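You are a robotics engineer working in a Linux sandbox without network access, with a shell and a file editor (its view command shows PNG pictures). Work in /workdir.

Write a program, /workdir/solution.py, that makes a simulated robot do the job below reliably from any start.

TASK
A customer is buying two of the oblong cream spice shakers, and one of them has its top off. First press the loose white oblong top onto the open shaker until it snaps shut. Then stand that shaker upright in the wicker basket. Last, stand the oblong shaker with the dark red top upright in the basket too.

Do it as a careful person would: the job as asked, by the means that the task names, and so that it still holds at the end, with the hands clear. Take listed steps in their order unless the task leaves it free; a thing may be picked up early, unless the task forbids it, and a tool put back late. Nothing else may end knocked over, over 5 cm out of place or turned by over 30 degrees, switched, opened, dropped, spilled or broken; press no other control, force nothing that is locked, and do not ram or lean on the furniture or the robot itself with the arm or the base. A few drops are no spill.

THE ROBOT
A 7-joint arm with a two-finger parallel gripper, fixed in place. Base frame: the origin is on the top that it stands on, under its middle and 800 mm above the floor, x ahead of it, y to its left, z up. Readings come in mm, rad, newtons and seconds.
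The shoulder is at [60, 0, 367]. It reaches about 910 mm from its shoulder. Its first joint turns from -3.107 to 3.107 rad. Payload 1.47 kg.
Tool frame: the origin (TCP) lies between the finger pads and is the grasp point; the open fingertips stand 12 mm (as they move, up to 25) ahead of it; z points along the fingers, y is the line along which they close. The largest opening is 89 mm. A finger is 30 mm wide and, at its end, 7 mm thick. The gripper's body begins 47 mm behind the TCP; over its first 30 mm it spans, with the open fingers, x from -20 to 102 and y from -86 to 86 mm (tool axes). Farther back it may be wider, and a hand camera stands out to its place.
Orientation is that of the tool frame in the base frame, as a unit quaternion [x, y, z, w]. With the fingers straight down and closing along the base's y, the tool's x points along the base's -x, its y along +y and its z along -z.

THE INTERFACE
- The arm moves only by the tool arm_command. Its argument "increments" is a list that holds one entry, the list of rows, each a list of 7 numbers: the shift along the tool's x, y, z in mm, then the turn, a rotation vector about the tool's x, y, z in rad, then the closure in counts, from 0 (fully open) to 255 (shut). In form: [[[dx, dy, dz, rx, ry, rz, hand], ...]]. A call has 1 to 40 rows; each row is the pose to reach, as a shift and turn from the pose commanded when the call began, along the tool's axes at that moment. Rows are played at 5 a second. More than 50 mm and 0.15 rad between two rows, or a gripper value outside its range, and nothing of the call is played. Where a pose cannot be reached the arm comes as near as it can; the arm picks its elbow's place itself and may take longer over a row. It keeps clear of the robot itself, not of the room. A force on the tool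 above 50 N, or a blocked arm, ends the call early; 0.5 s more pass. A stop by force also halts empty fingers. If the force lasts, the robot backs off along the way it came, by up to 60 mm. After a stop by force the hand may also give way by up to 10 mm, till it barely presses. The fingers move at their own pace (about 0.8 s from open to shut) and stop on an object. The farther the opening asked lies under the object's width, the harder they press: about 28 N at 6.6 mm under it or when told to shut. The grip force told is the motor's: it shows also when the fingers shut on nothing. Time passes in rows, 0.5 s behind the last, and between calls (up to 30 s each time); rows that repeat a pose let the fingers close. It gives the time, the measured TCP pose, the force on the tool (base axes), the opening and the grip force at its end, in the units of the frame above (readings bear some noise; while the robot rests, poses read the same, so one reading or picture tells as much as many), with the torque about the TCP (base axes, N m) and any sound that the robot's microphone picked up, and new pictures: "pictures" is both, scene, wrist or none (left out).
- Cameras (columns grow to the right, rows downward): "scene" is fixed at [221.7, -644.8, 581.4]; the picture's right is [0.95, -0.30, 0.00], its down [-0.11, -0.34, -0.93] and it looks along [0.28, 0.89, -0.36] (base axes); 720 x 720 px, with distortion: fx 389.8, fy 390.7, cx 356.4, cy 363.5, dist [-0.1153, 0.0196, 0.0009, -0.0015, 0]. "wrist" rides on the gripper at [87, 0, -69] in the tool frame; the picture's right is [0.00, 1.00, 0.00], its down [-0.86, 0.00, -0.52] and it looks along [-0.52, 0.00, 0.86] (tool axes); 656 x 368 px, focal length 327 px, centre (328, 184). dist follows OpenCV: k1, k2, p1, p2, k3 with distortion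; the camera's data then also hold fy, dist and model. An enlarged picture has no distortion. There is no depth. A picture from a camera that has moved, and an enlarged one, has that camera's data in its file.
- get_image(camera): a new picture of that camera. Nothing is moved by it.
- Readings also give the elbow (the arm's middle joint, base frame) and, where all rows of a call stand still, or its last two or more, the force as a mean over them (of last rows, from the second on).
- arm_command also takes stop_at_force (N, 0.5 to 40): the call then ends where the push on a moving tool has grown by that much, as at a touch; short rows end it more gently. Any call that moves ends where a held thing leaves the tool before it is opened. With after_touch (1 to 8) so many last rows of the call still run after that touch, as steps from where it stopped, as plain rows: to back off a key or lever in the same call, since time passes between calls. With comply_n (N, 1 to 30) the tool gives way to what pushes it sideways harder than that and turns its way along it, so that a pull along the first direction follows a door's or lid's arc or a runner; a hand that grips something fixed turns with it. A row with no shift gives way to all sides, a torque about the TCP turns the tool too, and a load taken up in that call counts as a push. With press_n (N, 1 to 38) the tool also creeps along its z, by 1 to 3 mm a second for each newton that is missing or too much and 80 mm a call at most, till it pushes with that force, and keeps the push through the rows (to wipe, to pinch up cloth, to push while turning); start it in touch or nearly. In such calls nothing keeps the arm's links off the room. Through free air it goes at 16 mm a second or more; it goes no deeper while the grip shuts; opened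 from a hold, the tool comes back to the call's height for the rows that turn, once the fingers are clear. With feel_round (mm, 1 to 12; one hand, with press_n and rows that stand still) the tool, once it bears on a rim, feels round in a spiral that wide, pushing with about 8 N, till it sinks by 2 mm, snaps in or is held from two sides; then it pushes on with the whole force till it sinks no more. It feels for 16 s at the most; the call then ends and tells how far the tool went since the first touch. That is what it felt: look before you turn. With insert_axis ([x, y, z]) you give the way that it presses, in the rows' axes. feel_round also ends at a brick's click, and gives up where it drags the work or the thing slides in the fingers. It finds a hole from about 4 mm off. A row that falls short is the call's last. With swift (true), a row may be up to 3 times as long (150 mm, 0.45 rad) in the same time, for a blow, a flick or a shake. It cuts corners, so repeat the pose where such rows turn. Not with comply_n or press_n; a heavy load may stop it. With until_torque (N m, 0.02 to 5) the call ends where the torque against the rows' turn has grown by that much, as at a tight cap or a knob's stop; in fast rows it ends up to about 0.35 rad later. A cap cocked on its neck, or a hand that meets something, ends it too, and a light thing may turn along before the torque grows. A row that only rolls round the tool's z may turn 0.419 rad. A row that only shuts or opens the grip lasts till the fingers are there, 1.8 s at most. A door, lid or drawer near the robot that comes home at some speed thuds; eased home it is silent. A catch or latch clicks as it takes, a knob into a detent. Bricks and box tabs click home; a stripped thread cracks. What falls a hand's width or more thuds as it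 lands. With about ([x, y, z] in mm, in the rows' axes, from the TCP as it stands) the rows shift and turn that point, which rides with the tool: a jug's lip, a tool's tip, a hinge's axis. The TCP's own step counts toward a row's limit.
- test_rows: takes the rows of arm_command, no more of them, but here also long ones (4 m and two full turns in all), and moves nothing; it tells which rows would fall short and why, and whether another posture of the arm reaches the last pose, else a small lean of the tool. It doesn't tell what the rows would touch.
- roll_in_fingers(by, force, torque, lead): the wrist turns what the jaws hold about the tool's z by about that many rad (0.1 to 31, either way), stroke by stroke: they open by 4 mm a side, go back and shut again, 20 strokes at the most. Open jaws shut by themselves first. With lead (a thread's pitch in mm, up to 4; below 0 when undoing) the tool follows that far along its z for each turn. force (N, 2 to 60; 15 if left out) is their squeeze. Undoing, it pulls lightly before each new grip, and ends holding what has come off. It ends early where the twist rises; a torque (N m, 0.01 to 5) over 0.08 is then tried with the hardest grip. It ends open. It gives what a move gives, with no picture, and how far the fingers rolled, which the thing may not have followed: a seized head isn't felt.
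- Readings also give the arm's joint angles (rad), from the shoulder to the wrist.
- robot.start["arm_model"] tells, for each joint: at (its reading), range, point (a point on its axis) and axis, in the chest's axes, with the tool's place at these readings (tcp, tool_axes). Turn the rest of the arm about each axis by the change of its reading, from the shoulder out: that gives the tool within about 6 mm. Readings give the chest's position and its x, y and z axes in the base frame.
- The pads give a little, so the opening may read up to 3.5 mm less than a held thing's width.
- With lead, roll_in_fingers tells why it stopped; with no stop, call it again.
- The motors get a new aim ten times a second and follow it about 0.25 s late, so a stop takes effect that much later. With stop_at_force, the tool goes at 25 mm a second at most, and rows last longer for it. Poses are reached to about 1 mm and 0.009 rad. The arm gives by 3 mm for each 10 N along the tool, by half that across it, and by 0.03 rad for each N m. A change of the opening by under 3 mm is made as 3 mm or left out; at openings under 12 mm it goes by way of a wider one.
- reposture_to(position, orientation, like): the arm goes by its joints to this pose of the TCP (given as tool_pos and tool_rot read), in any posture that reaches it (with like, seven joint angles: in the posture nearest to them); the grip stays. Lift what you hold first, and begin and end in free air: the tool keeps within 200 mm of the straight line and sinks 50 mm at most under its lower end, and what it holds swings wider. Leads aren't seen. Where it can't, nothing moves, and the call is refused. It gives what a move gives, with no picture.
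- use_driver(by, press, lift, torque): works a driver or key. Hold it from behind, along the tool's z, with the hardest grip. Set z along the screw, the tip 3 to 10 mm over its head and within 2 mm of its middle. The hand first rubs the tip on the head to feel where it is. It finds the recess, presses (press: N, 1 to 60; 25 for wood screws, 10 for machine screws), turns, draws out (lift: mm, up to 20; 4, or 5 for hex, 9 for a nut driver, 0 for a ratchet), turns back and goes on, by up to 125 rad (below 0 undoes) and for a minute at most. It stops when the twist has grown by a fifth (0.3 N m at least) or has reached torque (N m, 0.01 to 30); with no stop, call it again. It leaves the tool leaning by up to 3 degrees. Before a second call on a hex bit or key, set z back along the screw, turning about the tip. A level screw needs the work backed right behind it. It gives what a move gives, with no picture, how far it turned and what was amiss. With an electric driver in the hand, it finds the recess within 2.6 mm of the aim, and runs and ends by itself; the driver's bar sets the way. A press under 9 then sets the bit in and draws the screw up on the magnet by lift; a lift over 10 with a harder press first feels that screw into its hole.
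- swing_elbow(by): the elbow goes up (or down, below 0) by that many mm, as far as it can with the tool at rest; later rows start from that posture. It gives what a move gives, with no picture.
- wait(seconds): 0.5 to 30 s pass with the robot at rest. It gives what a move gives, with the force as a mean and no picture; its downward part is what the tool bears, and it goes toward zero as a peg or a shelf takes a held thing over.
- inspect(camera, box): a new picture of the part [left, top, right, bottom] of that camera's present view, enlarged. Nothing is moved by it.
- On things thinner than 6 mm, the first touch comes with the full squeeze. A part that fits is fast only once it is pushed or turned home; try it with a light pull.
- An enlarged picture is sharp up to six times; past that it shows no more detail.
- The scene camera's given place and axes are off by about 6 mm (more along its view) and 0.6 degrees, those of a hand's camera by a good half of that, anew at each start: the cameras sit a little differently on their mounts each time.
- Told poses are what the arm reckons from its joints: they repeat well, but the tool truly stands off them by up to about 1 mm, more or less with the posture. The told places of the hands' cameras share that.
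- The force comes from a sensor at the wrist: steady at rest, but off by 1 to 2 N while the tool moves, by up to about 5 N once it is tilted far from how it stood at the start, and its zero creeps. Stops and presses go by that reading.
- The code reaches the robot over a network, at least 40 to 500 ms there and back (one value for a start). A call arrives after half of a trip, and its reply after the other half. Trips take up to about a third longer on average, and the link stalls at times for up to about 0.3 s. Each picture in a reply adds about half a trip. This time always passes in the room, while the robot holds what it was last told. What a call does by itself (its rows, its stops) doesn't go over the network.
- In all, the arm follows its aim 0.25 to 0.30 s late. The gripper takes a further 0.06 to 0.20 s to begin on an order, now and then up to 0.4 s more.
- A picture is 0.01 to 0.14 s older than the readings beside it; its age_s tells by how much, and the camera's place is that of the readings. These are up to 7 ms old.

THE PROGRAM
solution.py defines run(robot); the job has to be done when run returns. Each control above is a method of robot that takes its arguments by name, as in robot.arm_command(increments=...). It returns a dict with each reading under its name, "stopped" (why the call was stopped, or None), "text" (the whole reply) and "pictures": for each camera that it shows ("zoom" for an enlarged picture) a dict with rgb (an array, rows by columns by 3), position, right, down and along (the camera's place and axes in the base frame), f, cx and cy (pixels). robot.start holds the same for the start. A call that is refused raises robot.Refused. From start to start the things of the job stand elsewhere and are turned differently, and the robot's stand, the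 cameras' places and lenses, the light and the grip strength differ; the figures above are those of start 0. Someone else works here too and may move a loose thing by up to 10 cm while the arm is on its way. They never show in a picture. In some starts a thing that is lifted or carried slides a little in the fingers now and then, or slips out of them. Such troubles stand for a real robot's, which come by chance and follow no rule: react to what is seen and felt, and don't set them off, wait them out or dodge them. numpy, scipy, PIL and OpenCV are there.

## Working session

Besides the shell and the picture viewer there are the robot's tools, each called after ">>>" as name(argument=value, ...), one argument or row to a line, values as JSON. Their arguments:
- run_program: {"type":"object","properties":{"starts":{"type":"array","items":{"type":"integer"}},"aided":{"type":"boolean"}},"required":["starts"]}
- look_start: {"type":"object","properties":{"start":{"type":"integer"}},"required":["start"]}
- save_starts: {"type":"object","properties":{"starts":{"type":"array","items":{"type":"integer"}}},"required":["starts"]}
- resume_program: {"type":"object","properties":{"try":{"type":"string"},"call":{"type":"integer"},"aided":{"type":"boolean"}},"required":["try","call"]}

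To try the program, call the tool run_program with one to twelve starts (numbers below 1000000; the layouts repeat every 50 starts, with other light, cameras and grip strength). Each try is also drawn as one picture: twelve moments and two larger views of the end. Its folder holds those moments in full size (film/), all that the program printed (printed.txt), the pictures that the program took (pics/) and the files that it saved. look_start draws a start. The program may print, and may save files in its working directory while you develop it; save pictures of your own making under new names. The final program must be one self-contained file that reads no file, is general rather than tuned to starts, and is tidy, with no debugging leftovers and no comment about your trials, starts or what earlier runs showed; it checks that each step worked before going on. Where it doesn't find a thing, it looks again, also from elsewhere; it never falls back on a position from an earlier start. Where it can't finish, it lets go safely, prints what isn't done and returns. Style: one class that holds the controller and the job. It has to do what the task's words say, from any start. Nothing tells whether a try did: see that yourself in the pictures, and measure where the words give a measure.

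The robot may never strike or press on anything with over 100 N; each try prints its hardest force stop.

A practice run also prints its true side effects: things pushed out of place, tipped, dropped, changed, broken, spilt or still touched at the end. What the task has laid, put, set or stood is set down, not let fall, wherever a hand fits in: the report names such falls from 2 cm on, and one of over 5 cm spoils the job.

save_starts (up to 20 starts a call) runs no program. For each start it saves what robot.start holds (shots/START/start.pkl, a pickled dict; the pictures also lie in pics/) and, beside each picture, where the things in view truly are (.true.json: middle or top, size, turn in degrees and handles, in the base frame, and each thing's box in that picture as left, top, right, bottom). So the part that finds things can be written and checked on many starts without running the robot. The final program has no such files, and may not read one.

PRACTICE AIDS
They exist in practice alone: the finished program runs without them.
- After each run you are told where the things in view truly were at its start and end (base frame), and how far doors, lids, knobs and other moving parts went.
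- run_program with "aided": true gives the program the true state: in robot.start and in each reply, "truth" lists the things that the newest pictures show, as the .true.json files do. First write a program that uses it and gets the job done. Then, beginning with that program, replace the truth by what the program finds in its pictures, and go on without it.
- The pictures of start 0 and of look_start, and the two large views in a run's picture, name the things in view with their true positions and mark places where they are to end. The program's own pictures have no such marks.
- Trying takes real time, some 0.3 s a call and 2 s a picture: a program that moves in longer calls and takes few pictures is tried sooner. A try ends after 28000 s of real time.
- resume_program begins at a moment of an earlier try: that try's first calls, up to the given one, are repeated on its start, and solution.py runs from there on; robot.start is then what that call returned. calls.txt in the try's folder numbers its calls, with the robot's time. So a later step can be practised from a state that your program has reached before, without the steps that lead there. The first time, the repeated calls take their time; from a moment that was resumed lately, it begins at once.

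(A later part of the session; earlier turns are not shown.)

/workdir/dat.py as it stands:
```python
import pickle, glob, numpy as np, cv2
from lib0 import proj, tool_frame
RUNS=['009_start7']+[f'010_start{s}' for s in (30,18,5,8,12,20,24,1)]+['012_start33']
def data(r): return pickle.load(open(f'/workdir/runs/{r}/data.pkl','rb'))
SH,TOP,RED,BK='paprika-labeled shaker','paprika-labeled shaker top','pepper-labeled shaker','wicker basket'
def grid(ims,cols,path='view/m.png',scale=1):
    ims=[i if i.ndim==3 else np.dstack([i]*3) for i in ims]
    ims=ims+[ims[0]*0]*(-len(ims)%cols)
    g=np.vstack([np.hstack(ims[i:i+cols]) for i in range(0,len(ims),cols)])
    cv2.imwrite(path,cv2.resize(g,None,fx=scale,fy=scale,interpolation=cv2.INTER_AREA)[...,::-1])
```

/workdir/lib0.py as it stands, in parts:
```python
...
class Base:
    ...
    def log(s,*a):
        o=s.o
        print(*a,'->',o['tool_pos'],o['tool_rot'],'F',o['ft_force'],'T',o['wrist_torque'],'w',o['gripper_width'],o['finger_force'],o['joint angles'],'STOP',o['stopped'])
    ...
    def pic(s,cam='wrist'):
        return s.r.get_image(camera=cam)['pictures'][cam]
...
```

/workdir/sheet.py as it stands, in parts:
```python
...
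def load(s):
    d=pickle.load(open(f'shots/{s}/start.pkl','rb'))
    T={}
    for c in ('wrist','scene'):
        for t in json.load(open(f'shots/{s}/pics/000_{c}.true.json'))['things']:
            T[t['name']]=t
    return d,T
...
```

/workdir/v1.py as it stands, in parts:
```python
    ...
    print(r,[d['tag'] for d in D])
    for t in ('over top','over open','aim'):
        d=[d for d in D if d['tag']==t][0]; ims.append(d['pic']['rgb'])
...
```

>>> run_program(
  starts=[22,24,30,15,6,13,10,35],
  aided=true,
)

```text
start 22: the program ran to its end; ended at 24 s after 20 calls; force stops 0; side effects: none; picture: runs/013_start22/film.png
truly, at the start (base frame, mm): paprika-labeled shaker middle [860.0, -107.0, 30.0], turned 26.0 degrees; wicker basket middle [580.0, -36.0, 41.0], turned -109.0 degrees; pepper-labeled shaker middle [270.0, 20.0, 30.0], turned -90.0 degrees; pepper-labeled shaker flap middle [270.0, -4.0, 65.0], turned to -0.0 degrees (shut 0.0, open 120.0); pepper-labeled shaker top middle [270.0, 20.0, 59.0], turned -90.0 degrees; coin middle [455.0, 160.0, 1.0], turned -20.0 degrees; coin middle [500.0, 160.0, 1.0], turned -90.0 degrees; sponge middle [360.0, 180.0, 16.0]; scale power switch middle [598.0, 164.0, 22.0], slid to 0.0 (shut 0.0, open 8.0)
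truly, at the end (base frame, mm): paprika-labeled shaker middle [860.0, -107.0, 30.0], turned 26.0 degrees; wicker basket middle [580.0, -36.0, 41.0], turned -109.0 degrees; pepper-labeled shaker middle [270.0, 20.0, 30.0], turned -90.0 degrees; paprika-labeled shaker flap middle [840.0, 1.0, 14.0], turned to -0.0 degrees (shut 0.0, open 120.0)
truly, parts that move: pepper-labeled shaker flap turns from 0 (shut) to 120 (open) degrees: -0 at the start, -0 to -0 on the way, -0 at the end; scale power switch slides from 0 (shut) to 8 (open) mm: 0 at the start, 0 to 0 on the way, 0 at the end; spray bottle trigger turns from 0 (shut) to 20 (open) degrees: -0 at the start, -0 to -0 on the way, -0 at the end; kitchen scale tare button slides from 0 (shut) to 2 (open) mm: -0 at the start, -0 to -0 on the way, -0 at the end; paprika-labeled shaker flap turns from 0 (shut) to 120 (open) degrees: -0 at the start, -0 to -0 on the way, -0 at the end; salt-labeled shaker flap turns from 0 (shut) to 120 (open) degrees: -0 at the start, -0 to -0 on the way, -0 at the end; dial turns from 0 (shut) to 355 (open) degrees: 0 at the start, 0 to 0 on the way, 0 at the end; cash box key turns from 0 (shut) to 90 (open) degrees: 0 at the start, 0 to 0 on the way, 0 at the end

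start 24: the program ran to its end; ended at 24 s after 20 calls; force stops 0; side effects: none; picture: runs/013_start24/film.png
truly, at the start (base frame, mm): paprika-labeled shaker middle [827.0, 239.0, 30.0], turned -151.0 degrees; wicker basket middle [594.0, -47.0, 41.0], turned 166.0 degrees; pepper-labeled shaker middle [270.0, 20.0, 30.0], turned -90.0 degrees; pepper-labeled shaker flap middle [270.0, -4.0, 65.0], turned to -0.0 degrees (shut 0.0, open 120.0); pepper-labeled shaker top middle [270.0, 20.0, 59.0], turned -90.0 degrees
truly, at the end (base frame, mm): paprika-labeled shaker middle [827.0, 239.0, 30.0], turned -151.0 degrees; wicker basket middle [594.0, -47.0, 41.0], turned 166.0 degrees; pepper-labeled shaker middle [270.0, 20.0, 30.0], turned -90.0 degrees
truly, parts that move: pepper-labeled shaker flap turns from 0 (shut) to 120 (open) degrees: -0 at the start, -0 to -0 on the way, -0 at the end; scale power switch slides from 0 (shut) to 8 (open) mm: 0 at the start, 0 to 0 on the way, 0 at the end; paprika-labeled shaker flap turns from 0 (shut) to 120 (open) degrees: -0 at the start, -0 to -0 on the way, -0 at the end; kitchen scale tare button slides from 0 (shut) to 2 (open) mm: -0 at the start, -0 to -0 on the way, -0 at the end; salt-labeled shaker flap turns from 0 (shut) to 120 (open) degrees: -0 at the start, -0 to -0 on the way, -0 at the end; dial turns from 0 (shut) to 355 (open) degrees: 0 at the start, 0 to 0 on the way, 0 at the end; cash box key turns from 0 (shut) to 90 (open) degrees: 0 at the start, 0 to 0 on the way, 0 at the end; cash box lid turns from 0 (shut) to 105 (open) degrees: -0 at the start, -0 to -0 on the way, -0 at the end

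start 30: the program ran to its end; ended at 38 s after 26 calls; force stops 0; side effects: none; picture: runs/013_start30/film.png
truly, at the start (base frame, mm): paprika-labeled shaker middle [747.0, 482.0, 30.0], turned 98.0 degrees; wicker basket middle [469.0, 209.0, 41.0], turned 136.0 degrees; pepper-labeled shaker middle [247.0, 64.0, 30.0], turned -45.0 degrees; pepper-labeled shaker flap middle [264.0, 47.0, 65.0], turned to -0.0 degrees (shut 0.0, open 120.0); pepper-labeled shaker top middle [247.0, 64.0, 59.0], turned -45.0 degrees
truly, at the end (base frame, mm): paprika-labeled shaker middle [747.0, 482.0, 30.0], turned 98.0 degrees; wicker basket middle [469.0, 209.0, 41.0], turned 136.0 degrees; pepper-labeled shaker middle [247.0, 64.0, 30.0], turned -45.0 degrees; spray bottle trigger middle [19.0, 353.0, 225.0], turned to -0.0 degrees (shut 0.0, open 20.0); spray bottle middle [49.0, 332.0, 135.0], turned -35.0 degrees; sponge middle [198.0, 240.0, 16.0]; rubber stamp middle [205.0, 375.0, 39.0], turned 45.0 degrees; pepper-labeled shaker top middle [247.0, 64.0, 59.0], turned -45.0 degrees; coin middle [279.0, 294.0, 1.0], turned 25.0 degrees; coin middle [311.0, 325.0, 1.0], turned -45.0 degrees; pepper-labeled shaker flap middle [264.0, 47.0, 65.0], turned to -0.0 degrees (shut 0.0, open 120.0); marker cap middle [148.0, 416.0, 10.0], turned 53.0 degrees; scale power switch middle [377.0, 398.0, 22.0], slid to 0.0 (shut 0.0, open 8.0); marker pen middle [107.0, 447.0, 9.0], turned 53.0 degrees; ink pad middle [-14.0, 212.0, 7.0], turned -45.0 degrees
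truly, parts that move: pepper-labeled shaker flap turns from 0 (shut) to 120 (open) degrees: -0 at the start, -0 to -0 on the way, -0 at the end; paprika-labeled shaker flap turns from 0 (shut) to 120 (open) degrees: -0 at the start, -0 to -0 on the way, -0 at the end; scale power switch slides from 0 (shut) to 8 (open) mm: 0 at the start, 0 to 0 on the way, 0 at the end; kitchen scale tare button slides from 0 (shut) to 2 (open) mm: -0 at the start, -0 to -0 on the way, -0 at the end; salt-labeled shaker flap turns from 0 (shut) to 120 (open) degrees: -0 at the start, -0 to -0 on the way, -0 at the end; dial turns from 0 (shut) to 355 (open) degrees: 0 at the start, 0 to 0 on the way, 0 at the end; cash box lid turns from 0 (shut) to 105 (open) degrees: -0 at the start, -0 to -0 on the way, -0 at the end; cash box key turns from 0 (shut) to 90 (open) degrees: 0 at the start, 0 to 0 on the way, 0 at the end

start 15: the program ran to its end; ended at 26 s after 20 calls; force stops 0; side effects: none; picture: runs/013_start15/film.png
truly, at the start (base frame, mm): paprika-labeled shaker middle [882.0, -112.0, 30.0], turned -171.0 degrees; wicker basket middle [449.0, -190.0, 41.0], turned 4.0 degrees; pepper-labeled shaker middle [220.0, -130.0, 30.0], turned -90.0 degrees; spray bottle trigger middle [264.0, 236.0, 225.0], turned to -0.0 degrees (shut 0.0, open 20.0); cash box lid middle [580.0, 397.0, 76.0], turned to -0.0 degrees (shut 0.0, open 105.0); spray bottle middle [270.0, 200.0, 135.0], turned -80.0 degrees; cash box key middle [580.0, 307.0, 37.0], turned to 0.0 degrees (shut 0.0, open 90.0); marker pen middle [392.0, 240.0, 9.0], turned 8.0 degrees; marker cap middle [399.0, 189.0, 10.0], turned 8.0 degrees; rubber stamp middle [410.0, 120.0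, 39.0], turned 0.0 degrees; cash box middle [580.0, 400.0, 27.0], turned 0.0 degrees; paper bag middle [200.0, 420.0, 98.0]; kitchen scale middle [615.0, 100.0, 9.0], turned 0.0 degrees; scale power switch middle [548.0, 14.0, 22.0], slid to 0.0 (shut 0.0, open 8.0); coin middle [450.0, 10.0, 1.0], turned -90.0 degrees; dial middle [770.0, 240.0, 48.0], turned to 0.0 degrees (shut 0.0, open 355.0)
truly, at the end (base frame, mm): paprika-labeled shaker middle [882.0, -112.0, 30.0], turned -171.0 degrees; wicker basket middle [449.0, -190.0, 41.0], turned 4.0 degrees; pepper-labeled shaker middle [220.0, -130.0, 30.0], turned -90.0 degrees; paprika-labeled shaker flap middle [790.0, -149.0, 14.0], turned to -0.0 degrees (shut 0.0, open 120.0); paprika-labeled shaker top middle [790.0, -130.0, 8.0], turned -90.0 degrees; salt-labeled shaker flap middle [866.0, 20.0, 65.0], turned to -0.0 degrees (shut 0.0, open 120.0)
truly, parts that move: spray bottle trigger turns from 0 (shut) to 20 (open) degrees: -0 at the start, -0 to -0 on the way, -0 at the end; cash box lid turns from 0 (shut) to 105 (open) degrees: -0 at the start, -0 to -0 on the way, -0 at the end; cash box key turns from 0 (shut) to 90 (open) degrees: 0 at the start, 0 to 0 on the way, 0 at the end; scale power switch slides from 0 (shut) to 8 (open) mm: 0 at the start, 0 to 0 on the way, 0 at the end; dial turns from 0 (shut) to 355 (open) degrees: 0 at the start, 0 to 0 on the way, 0 at the end; pepper-labeled shaker flap turns from 0 (shut) to 120 (open) degrees: -0 at the start, -0 to -0 on the way, -0 at the end; kitchen scale tare button slides from 0 (shut) to 2 (open) mm: -0 at the start, -0 to -0 on the way, -0 at the end; salt-labeled shaker flap turns from 0 (shut) to 120 (open) degrees: -0 at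 the start, -0 to -0 on the way, -0 at the end

start 6: the program ran to its end; ended at 29 s after 20 calls; force stops 0; side effects: none; picture: runs/013_start6/film.png
truly, at the start (base frame, mm): paprika-labeled shaker middle [798.0, 131.0, 30.0], turned -60.0 degrees; wicker basket middle [476.0, -31.0, 41.0], turned 179.0 degrees; pepper-labeled shaker middle [270.0, 20.0, 30.0], turned -90.0 degrees; spray bottle trigger middle [314.0, 386.0, 225.0], turned to -0.0 degrees (shut 0.0, open 20.0); spray bottle middle [320.0, 350.0, 135.0], turned -80.0 degrees; rubber stamp middle [460.0, 270.0, 39.0], turned 0.0 degrees; sponge middle [360.0, 180.0, 16.0]; coin middle [455.0, 160.0, 1.0], turned -20.0 degrees; marker cap middle [449.0, 339.0, 10.0], turned 8.0 degrees; coin middle [500.0, 160.0, 1.0], turned -90.0 degrees; pepper-labeled shaker top middle [270.0, 20.0, 59.0], turned -90.0 degrees; pepper-labeled shaker flap middle [270.0, -4.0, 65.0], turned to -0.0 degrees (shut 0.0, open 120.0); marker pen middle [442.0, 390.0, 9.0], turned 8.0 degrees; scale power switch middle [598.0, 164.0, 22.0], slid to 0.0 (shut 0.0, open 8.0); ink pad middle [190.0, 310.0, 7.0], turned -90.0 degrees; kitchen scale middle [665.0, 250.0, 9.0], turned 0.0 degrees
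truly, at the end (base frame, mm): paprika-labeled shaker middle [798.0, 131.0, 30.0], turned -60.0 degrees; wicker basket middle [476.0, -31.0, 41.0], turned 179.0 degrees; pepper-labeled shaker middle [270.0, 20.0, 30.0], turned -90.0 degrees
truly, parts that move: spray bottle trigger turns from 0 (shut) to 20 (open) degrees: -0 at the start, -0 to -0 on the way, -0 at the end; pepper-labeled shaker flap turns from 0 (shut) to 120 (open) degrees: -0 at the start, -0 to -0 on the way, -0 at the end; scale power switch slides from 0 (shut) to 8 (open) mm: 0 at the start, 0 to 0 on the way, 0 at the end; paprika-labeled shaker flap turns from 0 (shut) to 120 (open) degrees: -0 at the start, -0 to -0 on the way, -0 at the end; kitchen scale tare button slides from 0 (shut) to 2 (open) mm: -0 at the start, -0 to -0 on the way, -0 at the end; salt-labeled shaker flap turns from 0 (shut) to 120 (open) degrees: -0 at the start, -0 to -0 on the way, -0 at the end; dial turns from 0 (shut) to 355 (open) degrees: 0 at the start, 0 to 0 on the way, 0 at the end; cash box key turns from 0 (shut) to 90 (open) degrees: 0 at the start, 0 to 0 on the way, 0 at the end

start 13: the program ran to its end; ended at 26 s after 20 calls; force stops 0; side effects: none; picture: runs/013_start13/film.png
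truly, at the start (base frame, mm): paprika-labeled shaker middle [803.0, 156.0, 30.0], turned -122.0 degrees; wicker basket middle [568.0, -7.0, 41.0], turned 9.0 degrees; pepper-labeled shaker middle [270.0, 20.0, 30.0], turned -90.0 degrees; pepper-labeled shaker flap middle [270.0, -4.0, 65.0], turned to -0.0 degrees (shut 0.0, open 120.0); pepper-labeled shaker top middle [270.0, 20.0, 59.0], turned -90.0 degrees
truly, at the end (base frame, mm): paprika-labeled shaker middle [803.0, 156.0, 30.0], turned -122.0 degrees; wicker basket middle [568.0, -7.0, 41.0], turned 9.0 degrees; pepper-labeled shaker middle [270.0, 20.0, 30.0], turned -90.0 degrees
truly, parts that move: pepper-labeled shaker flap turns from 0 (shut) to 120 (open) degrees: -0 at the start, -0 to -0 on the way, -0 at the end; spray bottle trigger turns from 0 (shut) to 20 (open) degrees: -0 at the start, -0 to -0 on the way, -0 at the end; scale power switch slides from 0 (shut) to 8 (open) mm: 0 at the start, 0 to 0 on the way, 0 at the end; paprika-labeled shaker flap turns from 0 (shut) to 120 (open) degrees: -0 at the start, -0 to -0 on the way, -0 at the end; kitchen scale tare button slides from 0 (shut) to 2 (open) mm: -0 at the start, -0 to -0 on the way, -0 at the end; salt-labeled shaker flap turns from 0 (shut) to 120 (open) degrees: -0 at the start, -0 to -0 on the way, -0 at the end; dial turns from 0 (shut) to 355 (open) degrees: 0 at the start, 0 to 0 on the way, 0 at the end; cash box key turns from 0 (shut) to 90 (open) degrees: 0 at the start, 0 to 0 on the way, 0 at the end

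start 10: the program ran to its end; ended at 23 s after 20 calls; force stops 0; side effects: none; picture: runs/013_start10/film.png
truly, at the start (base frame, mm): paprika-labeled shaker middle [682.0, 27.0, 30.0], turned 58.0 degrees; wicker basket middle [461.0, -10.0, 41.0], turned 5.0 degrees; pepper-labeled shaker middle [270.0, 20.0, 30.0], turned -90.0 degrees; spray bottle middle [320.0, 350.0, 135.0], turned -80.0 degrees; rubber stamp middle [460.0, 270.0, 39.0], turned 0.0 degrees; paper bag middle [250.0, 570.0, 98.0]; marker pen middle [442.0, 390.0, 9.0], turned 8.0 degrees; marker cap middle [449.0, 339.0, 10.0], turned 8.0 degrees; sponge middle [360.0, 180.0, 16.0]; cash box lid middle [630.0, 547.0, 76.0], turned to -0.0 degrees (shut 0.0, open 105.0); ink pad middle [190.0, 310.0, 7.0], turned -90.0 degrees; cash box key middle [630.0, 457.0, 37.0], turned to 0.0 degrees (shut 0.0, open 90.0); price card middle [195.0, 435.0, 0.0], turned 0.0 degrees
truly, at the end (base frame, mm): paprika-labeled shaker middle [682.0, 27.0, 30.0], turned 58.0 degrees; wicker basket middle [461.0, -10.0, 41.0], turned 5.0 degrees; pepper-labeled shaker middle [270.0, 20.0, 30.0], turned -90.0 degrees
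truly, parts that move: cash box lid turns from 0 (shut) to 105 (open) degrees: -0 at the start, -0 to -0 on the way, -0 at the end; cash box key turns from 0 (shut) to 90 (open) degrees: 0 at the start, 0 to 0 on the way, 0 at the end; pepper-labeled shaker flap turns from 0 (shut) to 120 (open) degrees: -0 at the start, -0 to -0 on the way, -0 at the end; scale power switch slides from 0 (shut) to 8 (open) mm: 0 at the start, 0 to 0 on the way, 0 at the end; kitchen scale tare button slides from 0 (shut) to 2 (open) mm: -0 at the start, -0 to -0 on the way, -0 at the end; paprika-labeled shaker flap turns from 0 (shut) to 120 (open) degrees: -0 at the start, -0 to -0 on the way, -0 at the end; salt-labeled shaker flap turns from 0 (shut) to 120 (open) degrees: -0 at the start, -0 to -0 on the way, -0 at the end; dial turns from 0 (shut) to 355 (open) degrees: 0 at the start, 0 to 0 on the way, 0 at the end

start 35: the program ran to its end; ended at 24 s after 20 calls; force stops 0; side effects: none; picture: runs/013_start35/film.png
truly, at the start (base frame, mm): paprika-labeled shaker middle [881.0, -109.0, 30.0], turned 62.0 degrees; wicker basket middle [500.0, 0.0, 41.0], turned 0.0 degrees; pepper-labeled shaker middle [270.0, 20.0, 30.0], turned -90.0 degrees; pepper-labeled shaker flap middle [270.0, -4.0, 65.0], turned to -0.0 degrees (shut 0.0, open 120.0); pepper-labeled shaker top middle [270.0, 20.0, 59.0], turned -90.0 degrees; scale power switch middle [598.0, 164.0, 22.0], slid to 0.0 (shut 0.0, open 8.0); coin middle [500.0, 160.0, 1.0], turned -90.0 degrees; coin middle [455.0, 160.0, 1.0], turned -20.0 degrees; sponge middle [360.0, 180.0, 16.0]; rubber stamp middle [460.0, 270.0, 39.0], turned 0.0 degrees; kitchen scale tare button middle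 [720.0, 164.0, 19.0], slid to -0.0 (shut 0.0, open 2.0); kitchen scale middle [665.0, 250.0, 9.0], turned 0.0 degrees; spray bottle trigger middle [314.0, 386.0, 225.0], turned to -0.0 degrees (shut 0.0, open 20.0)
truly, at the end (base frame, mm): paprika-labeled shaker middle [881.0, -109.0, 30.0], turned 62.0 degrees; wicker basket middle [500.0, 0.0, 41.0], turned 0.0 degrees; pepper-labeled shaker middle [270.0, 20.0, 30.0], turned -90.0 degrees
truly, parts that move: pepper-labeled shaker flap turns from 0 (shut) to 120 (open) degrees: -0 at the start, -0 to -0 on the way, -0 at the end; scale power switch slides from 0 (shut) to 8 (open) mm: 0 at the start, 0 to 0 on the way, 0 at the end; kitchen scale tare button slides from 0 (shut) to 2 (open) mm: -0 at the start, -0 to -0 on the way, -0 at the end; spray bottle trigger turns from 0 (shut) to 20 (open) degrees: -0 at the start, -0 to -0 on the way, -0 at the end; paprika-labeled shaker flap turns from 0 (shut) to 120 (open) degrees: -0 at the start, -0 to -0 on the way, -0 at the end; salt-labeled shaker flap turns from 0 (shut) to 120 (open) degrees: -0 at the start, -0 to -0 on the way, -0 at the end; dial turns from 0 (shut) to 355 (open) degrees: 0 at the start, 0 to 0 on the way, 0 at the end; cash box key turns from 0 (shut) to 90 (open) degrees: 0 at the start, 0 to 0 on the way, 0 at the end
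```

```bash
cd /workdir; cat >> dat.py <<'E'
SURV=[f'013_start{s}' for s in (22,24,30,15,6,13,10,35)]
E
cat > v3.py <<'E'
from dat import *
ims=[]
for r in SURV[:4]:
    D=data(r)
    L=[np.log(d['pic']['rgb'].astype(np.float32)+8) for d in D]
    g=np.median([np.hypot(cv2.Sobel(l,-1,1,0),cv2.Sobel(l,-1,0,1)).mean(2) for l in L],0)
    m=np.mean([d['pic']['rgb'] for d in D],0)
    for im in (np.clip(m*1.8,0,255).astype(np.uint8),np.dstack([np.clip(g*150,0,255).astype(np.uint8)]*3)):
        im=cv2.resize(im[218:,60:600],None,fx=1.8,fy=1.8,interpolation=cv2.INTER_CUBIC)
        ims.append(im)
grid(ims,2)
E
python3 v3.py
```

```text
(no output)
```

View /workdir/view/m.png

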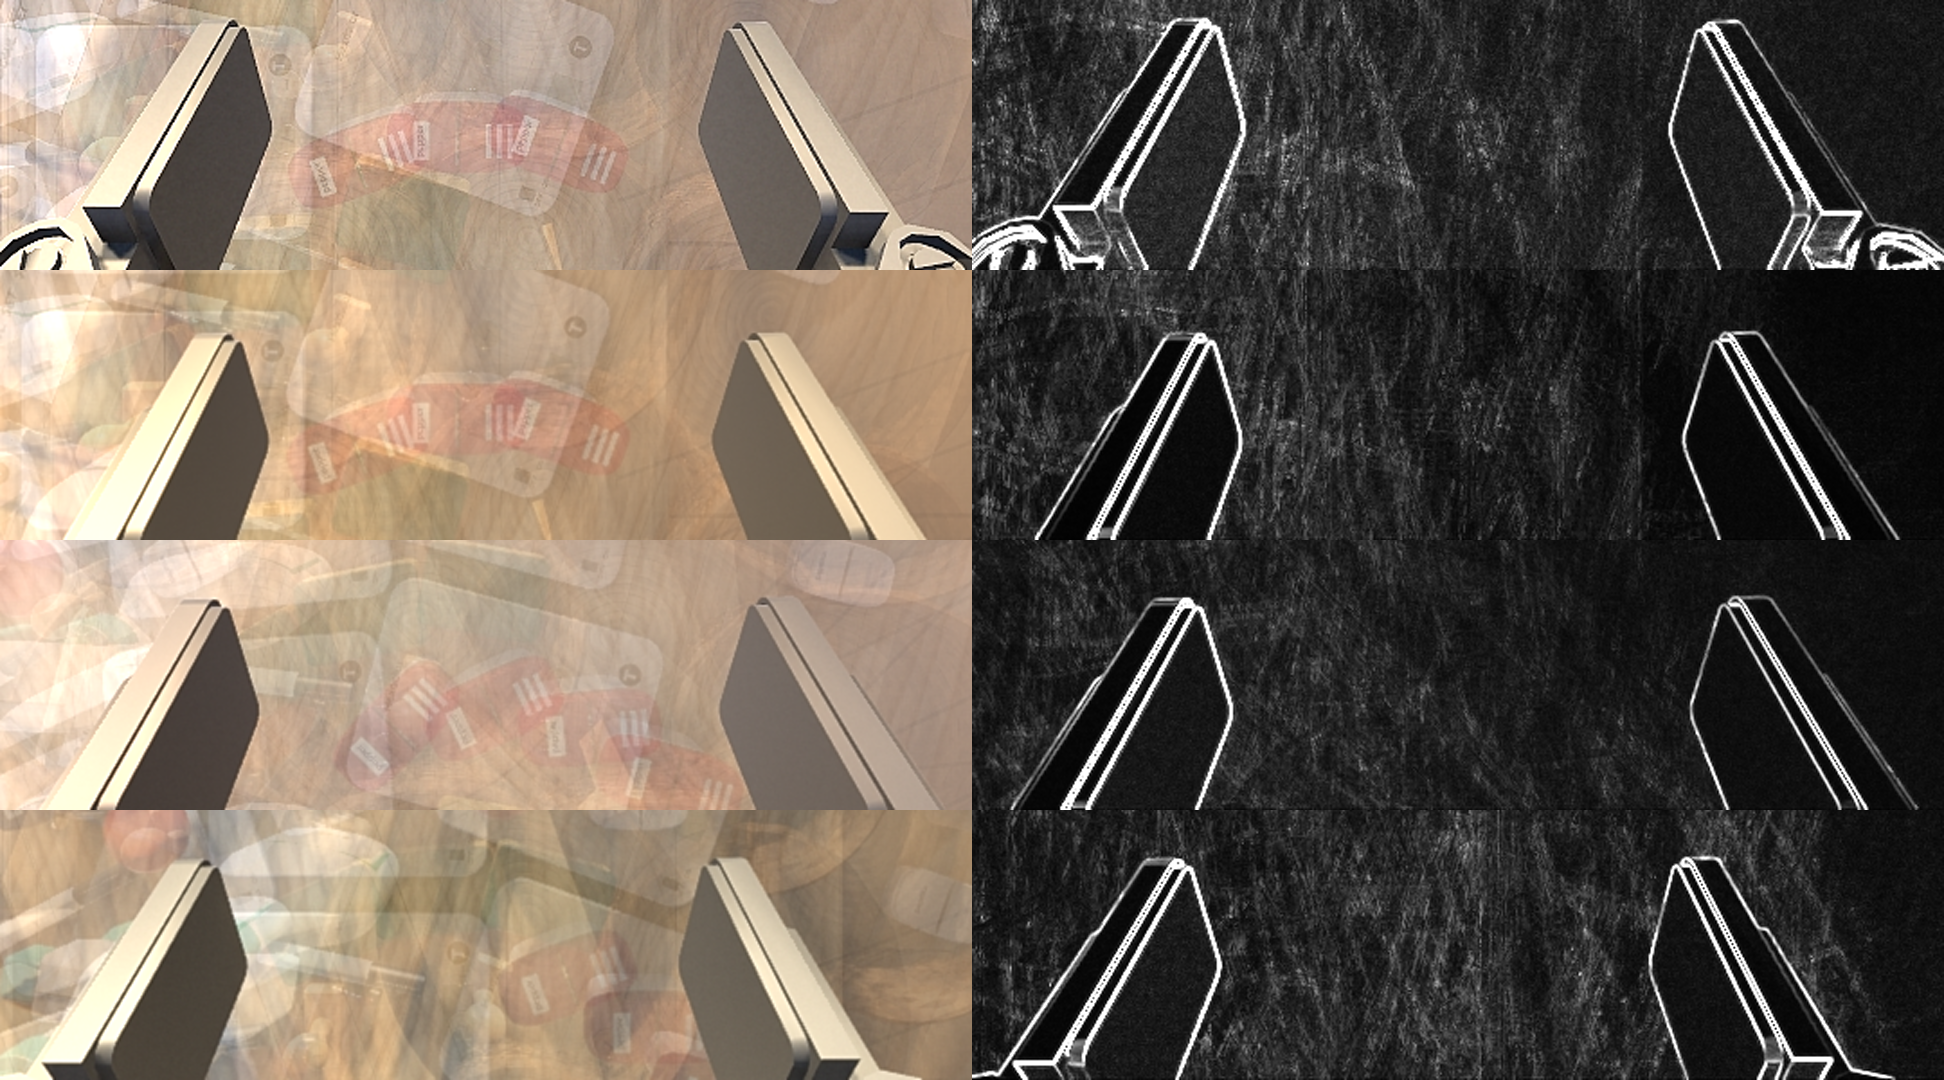

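```bash
cd /workdir; cat > vis.py <<'E'
import numpy as np, cv2
from types import SimpleNamespace
from scipy.optimize import minimize, least_squares
from scipy.ndimage import map_coordinates
def make_view(pic,tcp,tool,shift=np.zeros(3)):
    return SimpleNamespace(log=np.log(pic['rgb'].astype(np.float32)+6),rgb=pic['rgb'],eye=pic['position']+tool@shift,
        axes=np.array([pic['right'],pic['down'],pic['along']]),f=pic['f'],centre=np.array([pic['cx'],pic['cy']]),tcp=tcp,tool=tool)
def project(v,P):
    c=(P-v.eye)@v.axes.T
    return v.centre+v.f*c[...,:2]/np.maximum(c[...,2:],1)
def sample(img,uv):
    sh=uv.shape[:-1]; uv=uv.reshape(-1,2).astype(np.float32); n=len(uv); pad=-n%1024
    uv=np.vstack([uv,np.zeros((pad,2),np.float32)]).reshape(-1,1024,2)
    o=cv2.remap(img,uv-OFF,None,cv2.INTER_LINEAR,borderValue=(np.nan,)*4)
    return o.reshape(-1,*img.shape[2:])[:n].reshape(*sh,*img.shape[2:])
OFF=np.float32(0.5)
def calibrate(views,a=15,zt=12,w=44.45):
    v=views[0]; grey=np.mean([u.log.mean(2) for u in views],0)
    pts=[];out=[]
    for s in (-w,w):
        for x in np.linspace(-a+3,a-3,14): pts.append([x,s,zt]); out.append([0,0,1])
        for z in np.linspace(zt-3,zt-22,14): pts.append([-a,s,z]); out.append([-1,0,0])
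    pts=np.array(pts,float); out=np.array(out,float)
    def score(sh,gap,img):
        P=pts-np.asarray(sh)[...,None,:]
        f=lambda Q: sample(img,project(v,v.tcp+Q@v.tool.T))
        return np.nan_to_num(np.tanh((f(P+gap*out)-f(P-gap*out))/0.8)).mean(-1)
    g=np.arange(-14,14.1,1.); G=np.stack(np.meshgrid(g,g,g),-1).reshape(-1,3)
    b=G[np.argmax(score(G,2.,cv2.GaussianBlur(grey,None,1.2)))]
    img=cv2.GaussianBlur(grey,None,0.8)
    for st,gap in ((0.3,1.),(0.08,0.8)):
        g=np.arange(-5,6)*st; G=b+np.stack(np.meshgrid(g,g,g),-1).reshape(-1,3); sc=score(G,gap,img); b=G[np.argmax(sc)]
    return b,sc.max()
E
cat > v4.py <<'E'
from dat import *
from vis import *
ims=[];C={}
for r in RUNS[:-1]+SURV:
    D=data(r); V=[make_view(d['pic'],d['p'],d['R']) for d in D if d['tag'] in('survey','over top')]
    b,s=calibrate(V); C[r]=b; print(r,b.round(2),round(float(s),2))
    m=np.clip(np.mean([v.rgb for v in V],0)*1.8,0,255).astype(np.uint8); k=2
    im=cv2.resize(m[218:,120:540],None,fx=k,fy=k,interpolation=cv2.INTER_CUBIC); v=V[0]
    for sg in (-1,1):
        q=project(v,v.tcp+(np.array([(15,sg*44.45,-20),(15,sg*44.45,12),(-15,sg*44.45,12),(-15,sg*44.45,-20)])-b)@v.tool.T)
        cv2.polylines(im,[((q-[120,218])*k*16-8).astype(np.int32)],False,(0,255,0),1,cv2.LINE_AA,4)
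    ims.append(im)
pickle.dump(C,open('cal.pkl','wb')); print(np.mean(list(C.values()),0),np.std(list(C.values()),0))
grid(ims[:6],2)
E
python3 v4.py
```

```text
009_start7 [ 3.   -1.46 -1.84] 0.42
010_start30 [-4.16 -1.46  6.22] 0.44
010_start18 [-2.18 -2.54  2.08] 0.56
010_start5 [ 3.14 -1.08 -5.62] 0.47
010_start8 [-0.38  0.62  0.78] 0.43
010_start12 [ 0.46  0.78 -1.16] 0.64
010_start20 [-1.3   0.7  -0.22] 0.6
010_start24 [ 0.02 -2.22  3.6 ] 0.54
010_start1 [-2.16 -3.54  6.16] 0.49
013_start22 [-5.92 -0.22 -5.46] 0.51
013_start24 [ 0.   -2.22  3.6 ] 0.43
013_start30 [-3.78 -1.48  6.46] 0.44
013_start15 [0.4  3.62 0.08] 0.45
013_start6 [-2.   -0.08  8.16] 0.31
013_start13 [1.3  2.78 0.22] 0.43
013_start10 [1.08 2.62 5.16] 0.46
013_start35 [-1.16 -0.16 -2.3 ] 0.52
[-0.80235294 -0.31411765  1.52470588] [2.35624709 1.94093688 4.0178398 ]
```

View /workdir/view/m.png

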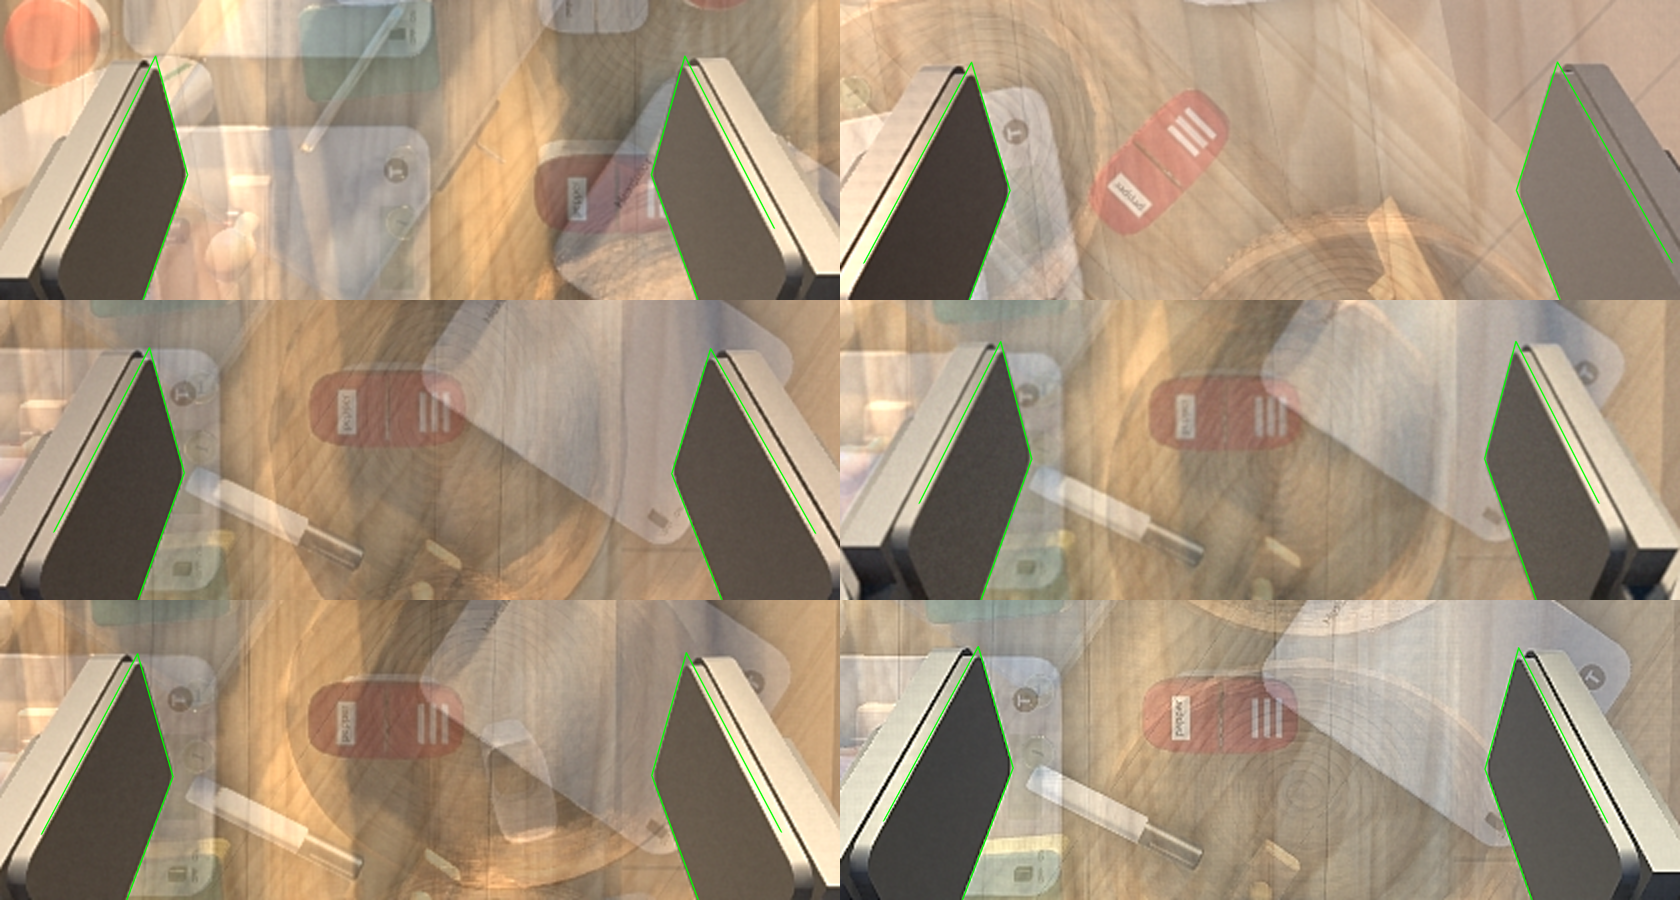

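```bash
cd /workdir; sed -i 's/a=15,zt=12/a=14.2,zt=12/' vis.py; python3 v4.py | tail -1; cat > v5.py <<'E'
from dat import *
from vis import *
C=pickle.load(open('cal.pkl','rb'))
ims=[]
for r,tag,n in [('009_start7','hover '+TOP,TOP),('010_start30','hover '+TOP,TOP),('010_start12','hover '+TOP,TOP),('009_start7','hover '+SH,SH),('010_start5','hover '+SH,SH),('010_start18','hover '+SH,SH),('010_start5','hover '+RED,RED),('010_start12','seated',TOP)]:
    d=[d for d in data(r) if d['tag']==tag][0]; v=make_view(d['pic'],d['p'],d['R'],C[r])
    c=project(v,np.array(d['truth'][n]['centre']))
    f=lambda im: cv2.resize(cv2.getRectSubPix(im,(240,180),tuple(c)),None,fx=2,fy=2,interpolation=cv2.INTER_CUBIC)
    F=v.log[...,2]*2-v.log[...,0]*1.5; F=f(F); F=np.clip((F-np.median(F))*110+80,0,255).astype(np.uint8)
    ims+=[f(np.clip(v.rgb*1.3,0,255).astype(np.uint8)),F]
grid(ims,4)
E
python3 v5.py
```

```text
[ 0.00470588 -0.30705882  1.54352941] [2.37138361 1.93791812 4.01056391]
```

View /workdir/view/m.png

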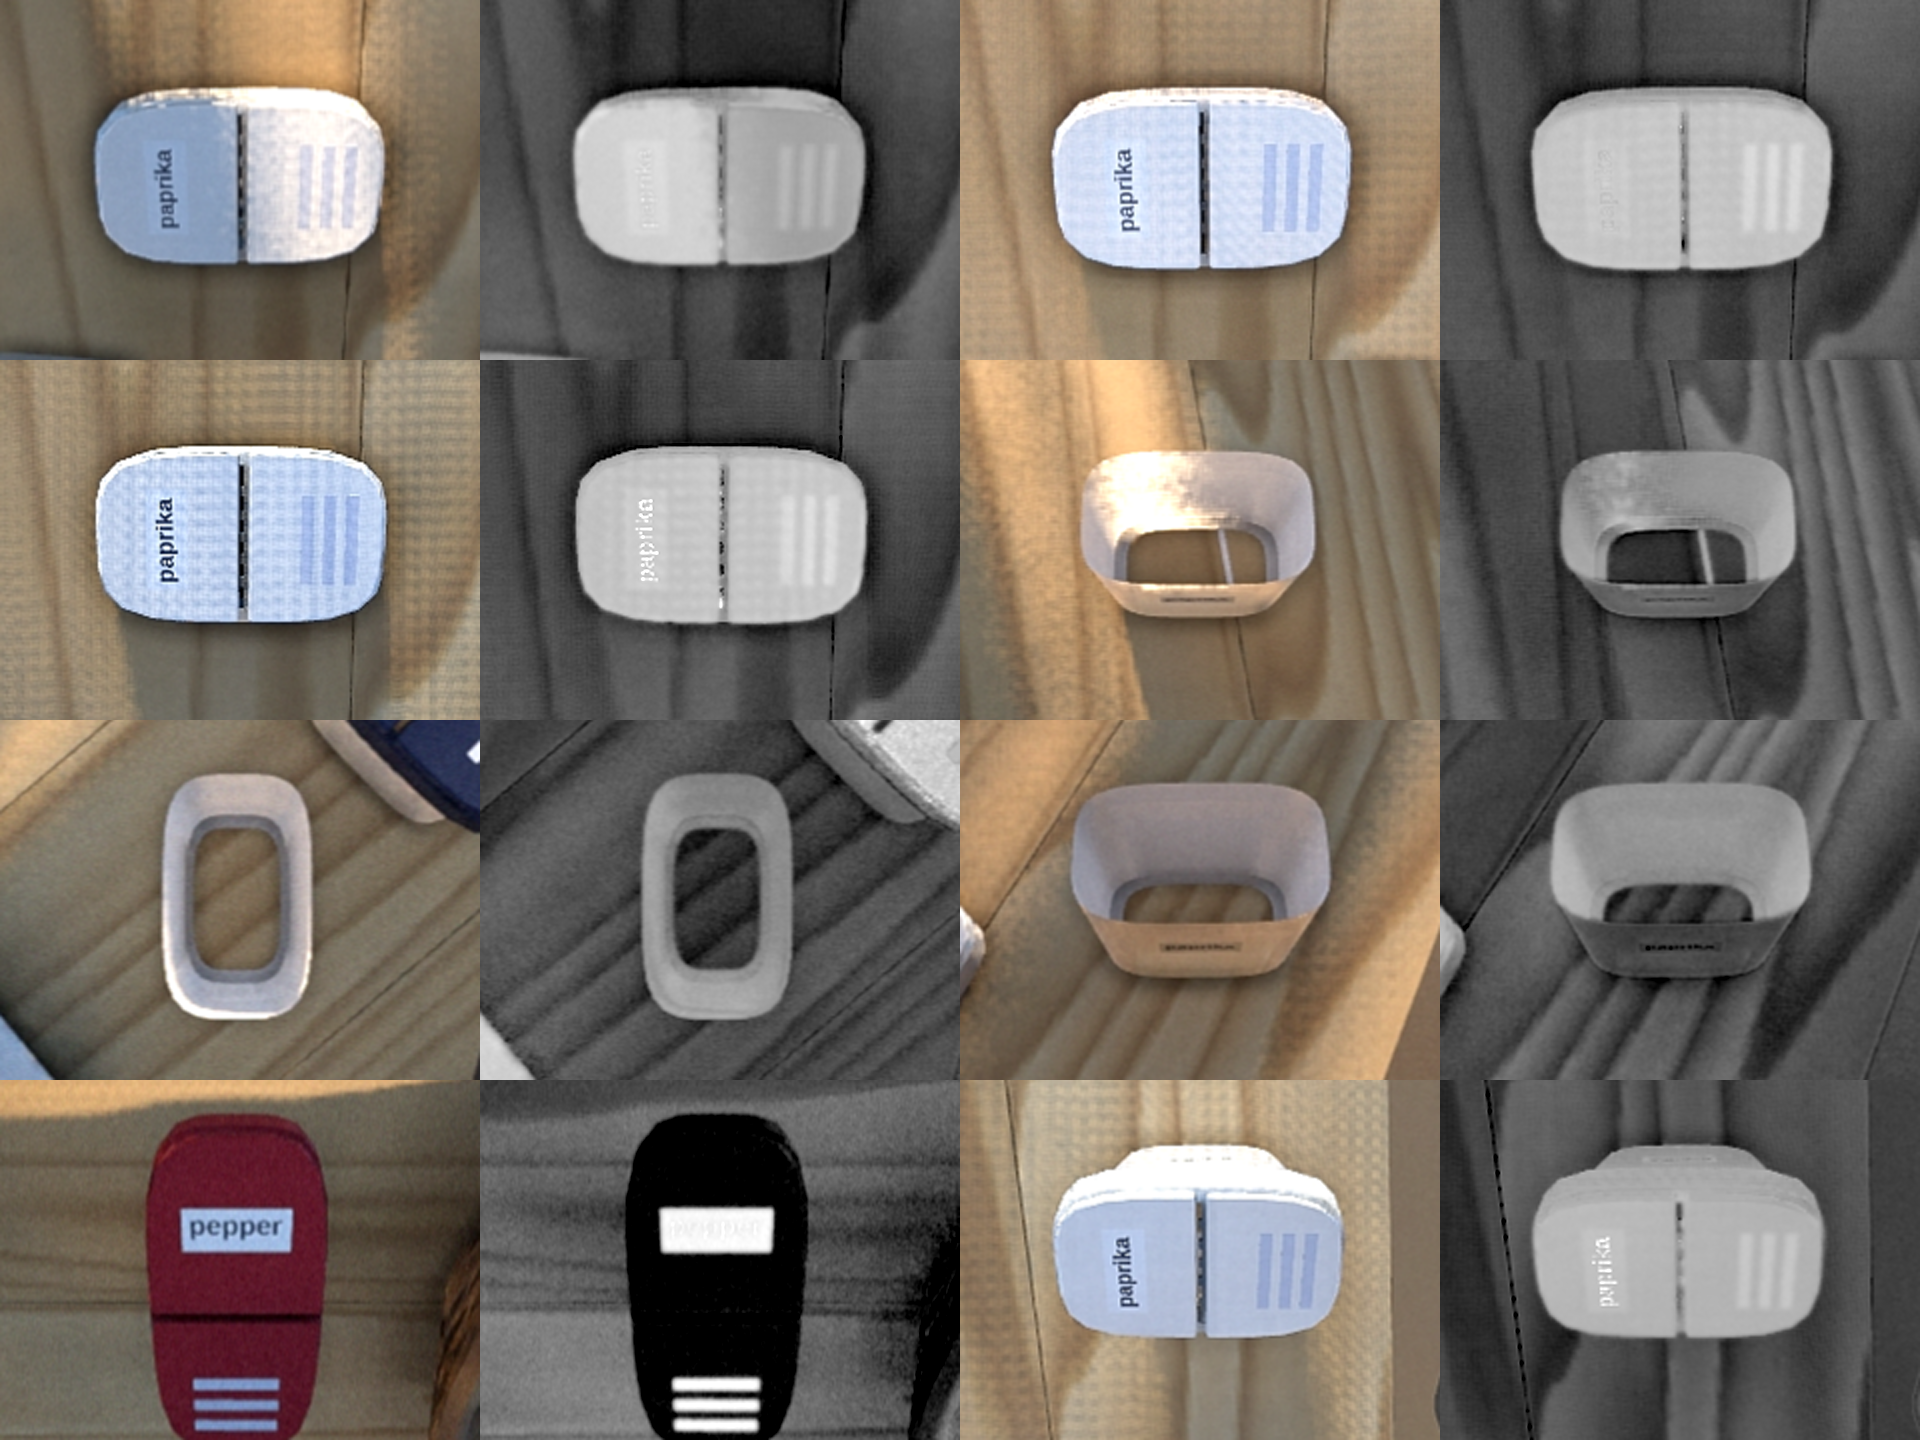

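```bash
cd /workdir; cat >> vis.py <<'E'
from scipy.spatial.transform import Rotation as Rot
def ring(a,b,n,count=64):
    t=np.linspace(0,2*np.pi,2001); r=(np.abs(np.cos(t))**n+np.abs(np.sin(t))**n)**(-1/n)
    u=r[:,None]*np.c_[np.cos(t),np.sin(t)]
    s=np.r_[0,np.cumsum(np.linalg.norm(np.diff(u*[a,b],axis=0),axis=1))]
    at=(np.arange(count)+.5)/count*s[-1]
    u=np.c_[np.interp(at,s,u[:,0]),np.interp(at,s,u[:,1])]
    nr=np.sign(u)*np.abs(u)**(n-1)/[a,b]
    return u,nr/np.linalg.norm(nr,axis=1)[:,None]
def shape(layers,n,count=64):
    u,nr=ring(*layers[0][1:],n,count)
    return SimpleNamespace(pts=np.array([np.c_[u*[a,b],np.full(count,z)] for z,a,b in layers]),out=np.c_[nr,np.zeros(count)])
def contour(sh,eye):
    sup=((sh.pts-eye)*sh.out).sum(-1)/(eye[2]-sh.pts[...,2])
    return sh.pts[np.argmax(sup,0),np.arange(len(sh.out))]
def pale(v): return 2*v.log[...,2]-1.5*v.log[...,0]
def red(v): return 2*(v.log[...,0]-v.log[...,1])
def edges(v,F,sh,pos,R,reach):
    q=contour(sh,(v.eye-pos)@R); P=pos+q@R.T
    uv=project(v,P); t=project(v,P+np.cross([0,0,1],sh.out)@R.T)-uv
    n=np.c_[t[:,1],-t[:,0]]; n/=np.linalg.norm(n,axis=1)[:,None]
    n*=np.sign(((project(v,P+sh.out@R.T)-uv)*n).sum(1))[:,None]
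    px=v.f/((pos-v.eye)@v.axes[2]); r=max(reach*px,2.); s=np.arange(-int(2*r)-3,int(2*r)+4)*.5
    prof=sample(F,uv[:,None]+s[:,None]*n[:,None])
    g=prof[:,:-4]-prof[:,4:]; s=s[2:-2]; ok=np.isfinite(g).all(1); g=np.nan_to_num(g)
    k=np.argmax((g*(1-.5*(s/r)**2))[:,1:-1],1)+1; i=np.arange(len(k)); a,b,c=g[i,k-1],g[i,k],g[i,k+1]
    d=s[k]+.5*np.clip((c-a)/np.maximum(2*(2*b-a-c),1e-6),-1,1)
    return q,uv+d[:,None]*n,n,np.where(ok,np.clip(b/0.25,0,1),0),px,ok
E
cat > v6.py <<'E'
from dat import *
from vis import *
import sys
C=pickle.load(open('cal.pkl','rb'))
def rz(a): return Rot.from_euler('z',a).as_matrix()
for name,mk,x0,feat in [(SH,lambda x:shape([(60,x[0],x[1])],x[2]),[32,19.5,4],pale),
   (TOP,lambda x:shape([(x[5],x[0],x[1]),(0.5,x[6],x[7]),(15,x[3],x[4])],x[2]),[39,23.5,3.5,38,22,9,38,22.5],pale),
   (RED,lambda x:shape([(51+x[5],x[0],x[1]),(51.5,x[6],x[7]),(66,x[3],x[4])],x[2]),[50,23.5,3.5,49,22,9,49,22.5],red)]:
    obs=[];poses=[];tr=[]
    for r in RUNS[:-1]:
        D=data(r); hv=[i for i,d in enumerate(D) if d['tag']=='hover '+name]
        D=D[:hv[0]+1] if hv else D[:6]
        t=D[-1]['truth'][name]; tr.append([*t['centre'][:2],np.radians(t['yaw'])]); poses.append(tr[-1])
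        for d in D:
            if d['tag'] not in('survey','over top','over open','hover '+name,'basket') or name not in d['truth'] or d['truth'][name]['centre']!=t['centre']: continue
            v=make_view(d['pic'],d['p'],d['R'],C[r]); c=project(v,np.array(t['centre']))
            if 60<c[0]<600 and 40<c[1]<250: v.F=cv2.GaussianBlur(feat(v),None,.7); v.e0=v.eye; obs.append((len(poses)-1,v,d['tag']))
    x=np.r_[x0,0,0,np.ravel(poses)]; ns=len(x0)
    for reach in (5,3,2,1.5):
        sh=mk(x); E=[]
        for i,v,_ in obs:
            p=x[ns+2+3*i:][:3]; v.eye=v.e0+v.tool@[x[ns],0,x[ns+1]]; E.append(edges(v,v.F,sh,np.r_[p[:2],0],rz(p[2]),reach))
        def res(x):
            sh=mk(x); o=[]
            for (i,v,_),(q,uv,n,w,px,ok) in zip(obs,E):
                p=x[ns+2+3*i:][:3]; v.eye=v.e0+v.tool@[x[ns],0,x[ns+1]]; pos=np.r_[p[:2],0]; R=rz(p[2])
                o.append(((project(v,pos+contour(sh,(v.eye-pos)@R)@R.T)-uv)*n).sum(1)*w*min(1,px**2/2))
            return np.r_[np.concatenate(o),(x[:ns]-x0)*.3,x[ns]*20,x[ns+1]*.3]
        x=least_squares(res,x,loss='soft_l1',f_scale=.5,max_nfev=8).x
    e=x[ns+2:].reshape(-1,3)-tr; e[:,2]=np.degrees(e[:,2])
    print(name,len(obs),x[:ns+2].round(2),'rms',np.median(np.abs(res(x))).round(2)); print(e.round(1).T)
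E
python3 v6.py
```

```text
paprika-labeled shaker 30 [32.4  19.87  3.9   0.   -2.06] rms 0.22
[[-1.1 -2.6  0.4 -0.8 -1.2  0.3  0.3 -0.9 -0.2]
 [ 0.3 -2.6 -0.1 -0.1 -0.1 -0.7 -0.9 -0.1 -0.2]
 [ 0.2  0.9  0.2 -0.4 -0.3 -0.1 -0.1  1.8 -0.2]]
paprika-labeled shaker top 37 [ 3.923e+01  2.422e+01  3.750e+00  3.738e+01  2.279e+01  1.118e+01
  3.943e+01  2.404e+01 -1.000e-02 -9.500e-01] rms 0.23
[[-0.6 -0.3  1.1 -0.3 -0.3  0.4  0.6  0.7  0.7]
 [ 0.2 -2.7  0.1  0.2 -0.2 -0.7 -0.7  0.4 -0.3]
 [ 0.3 -0.6 -0.1 -0.2 -0.2 -0.2 -0.1 -0.1 -0.1]]
pepper-labeled shaker 9 [49.57 23.57  3.88 47.29 22.13  9.83 49.74 22.78  0.   -1.16] rms 0.26
[[ 0.5 -0.3 -0.7 -0.8  0.5  0.1  0.3 -0.1 -0.1]
 [-0.6 -1.7  0.7 -0.1 -0.3 -0.2 -0.5 -0.2 -0. ]
 [ 0.1  0.7  0.1 -0.1 -0.1 -0.2 -0.1  0.   0.3]]
```

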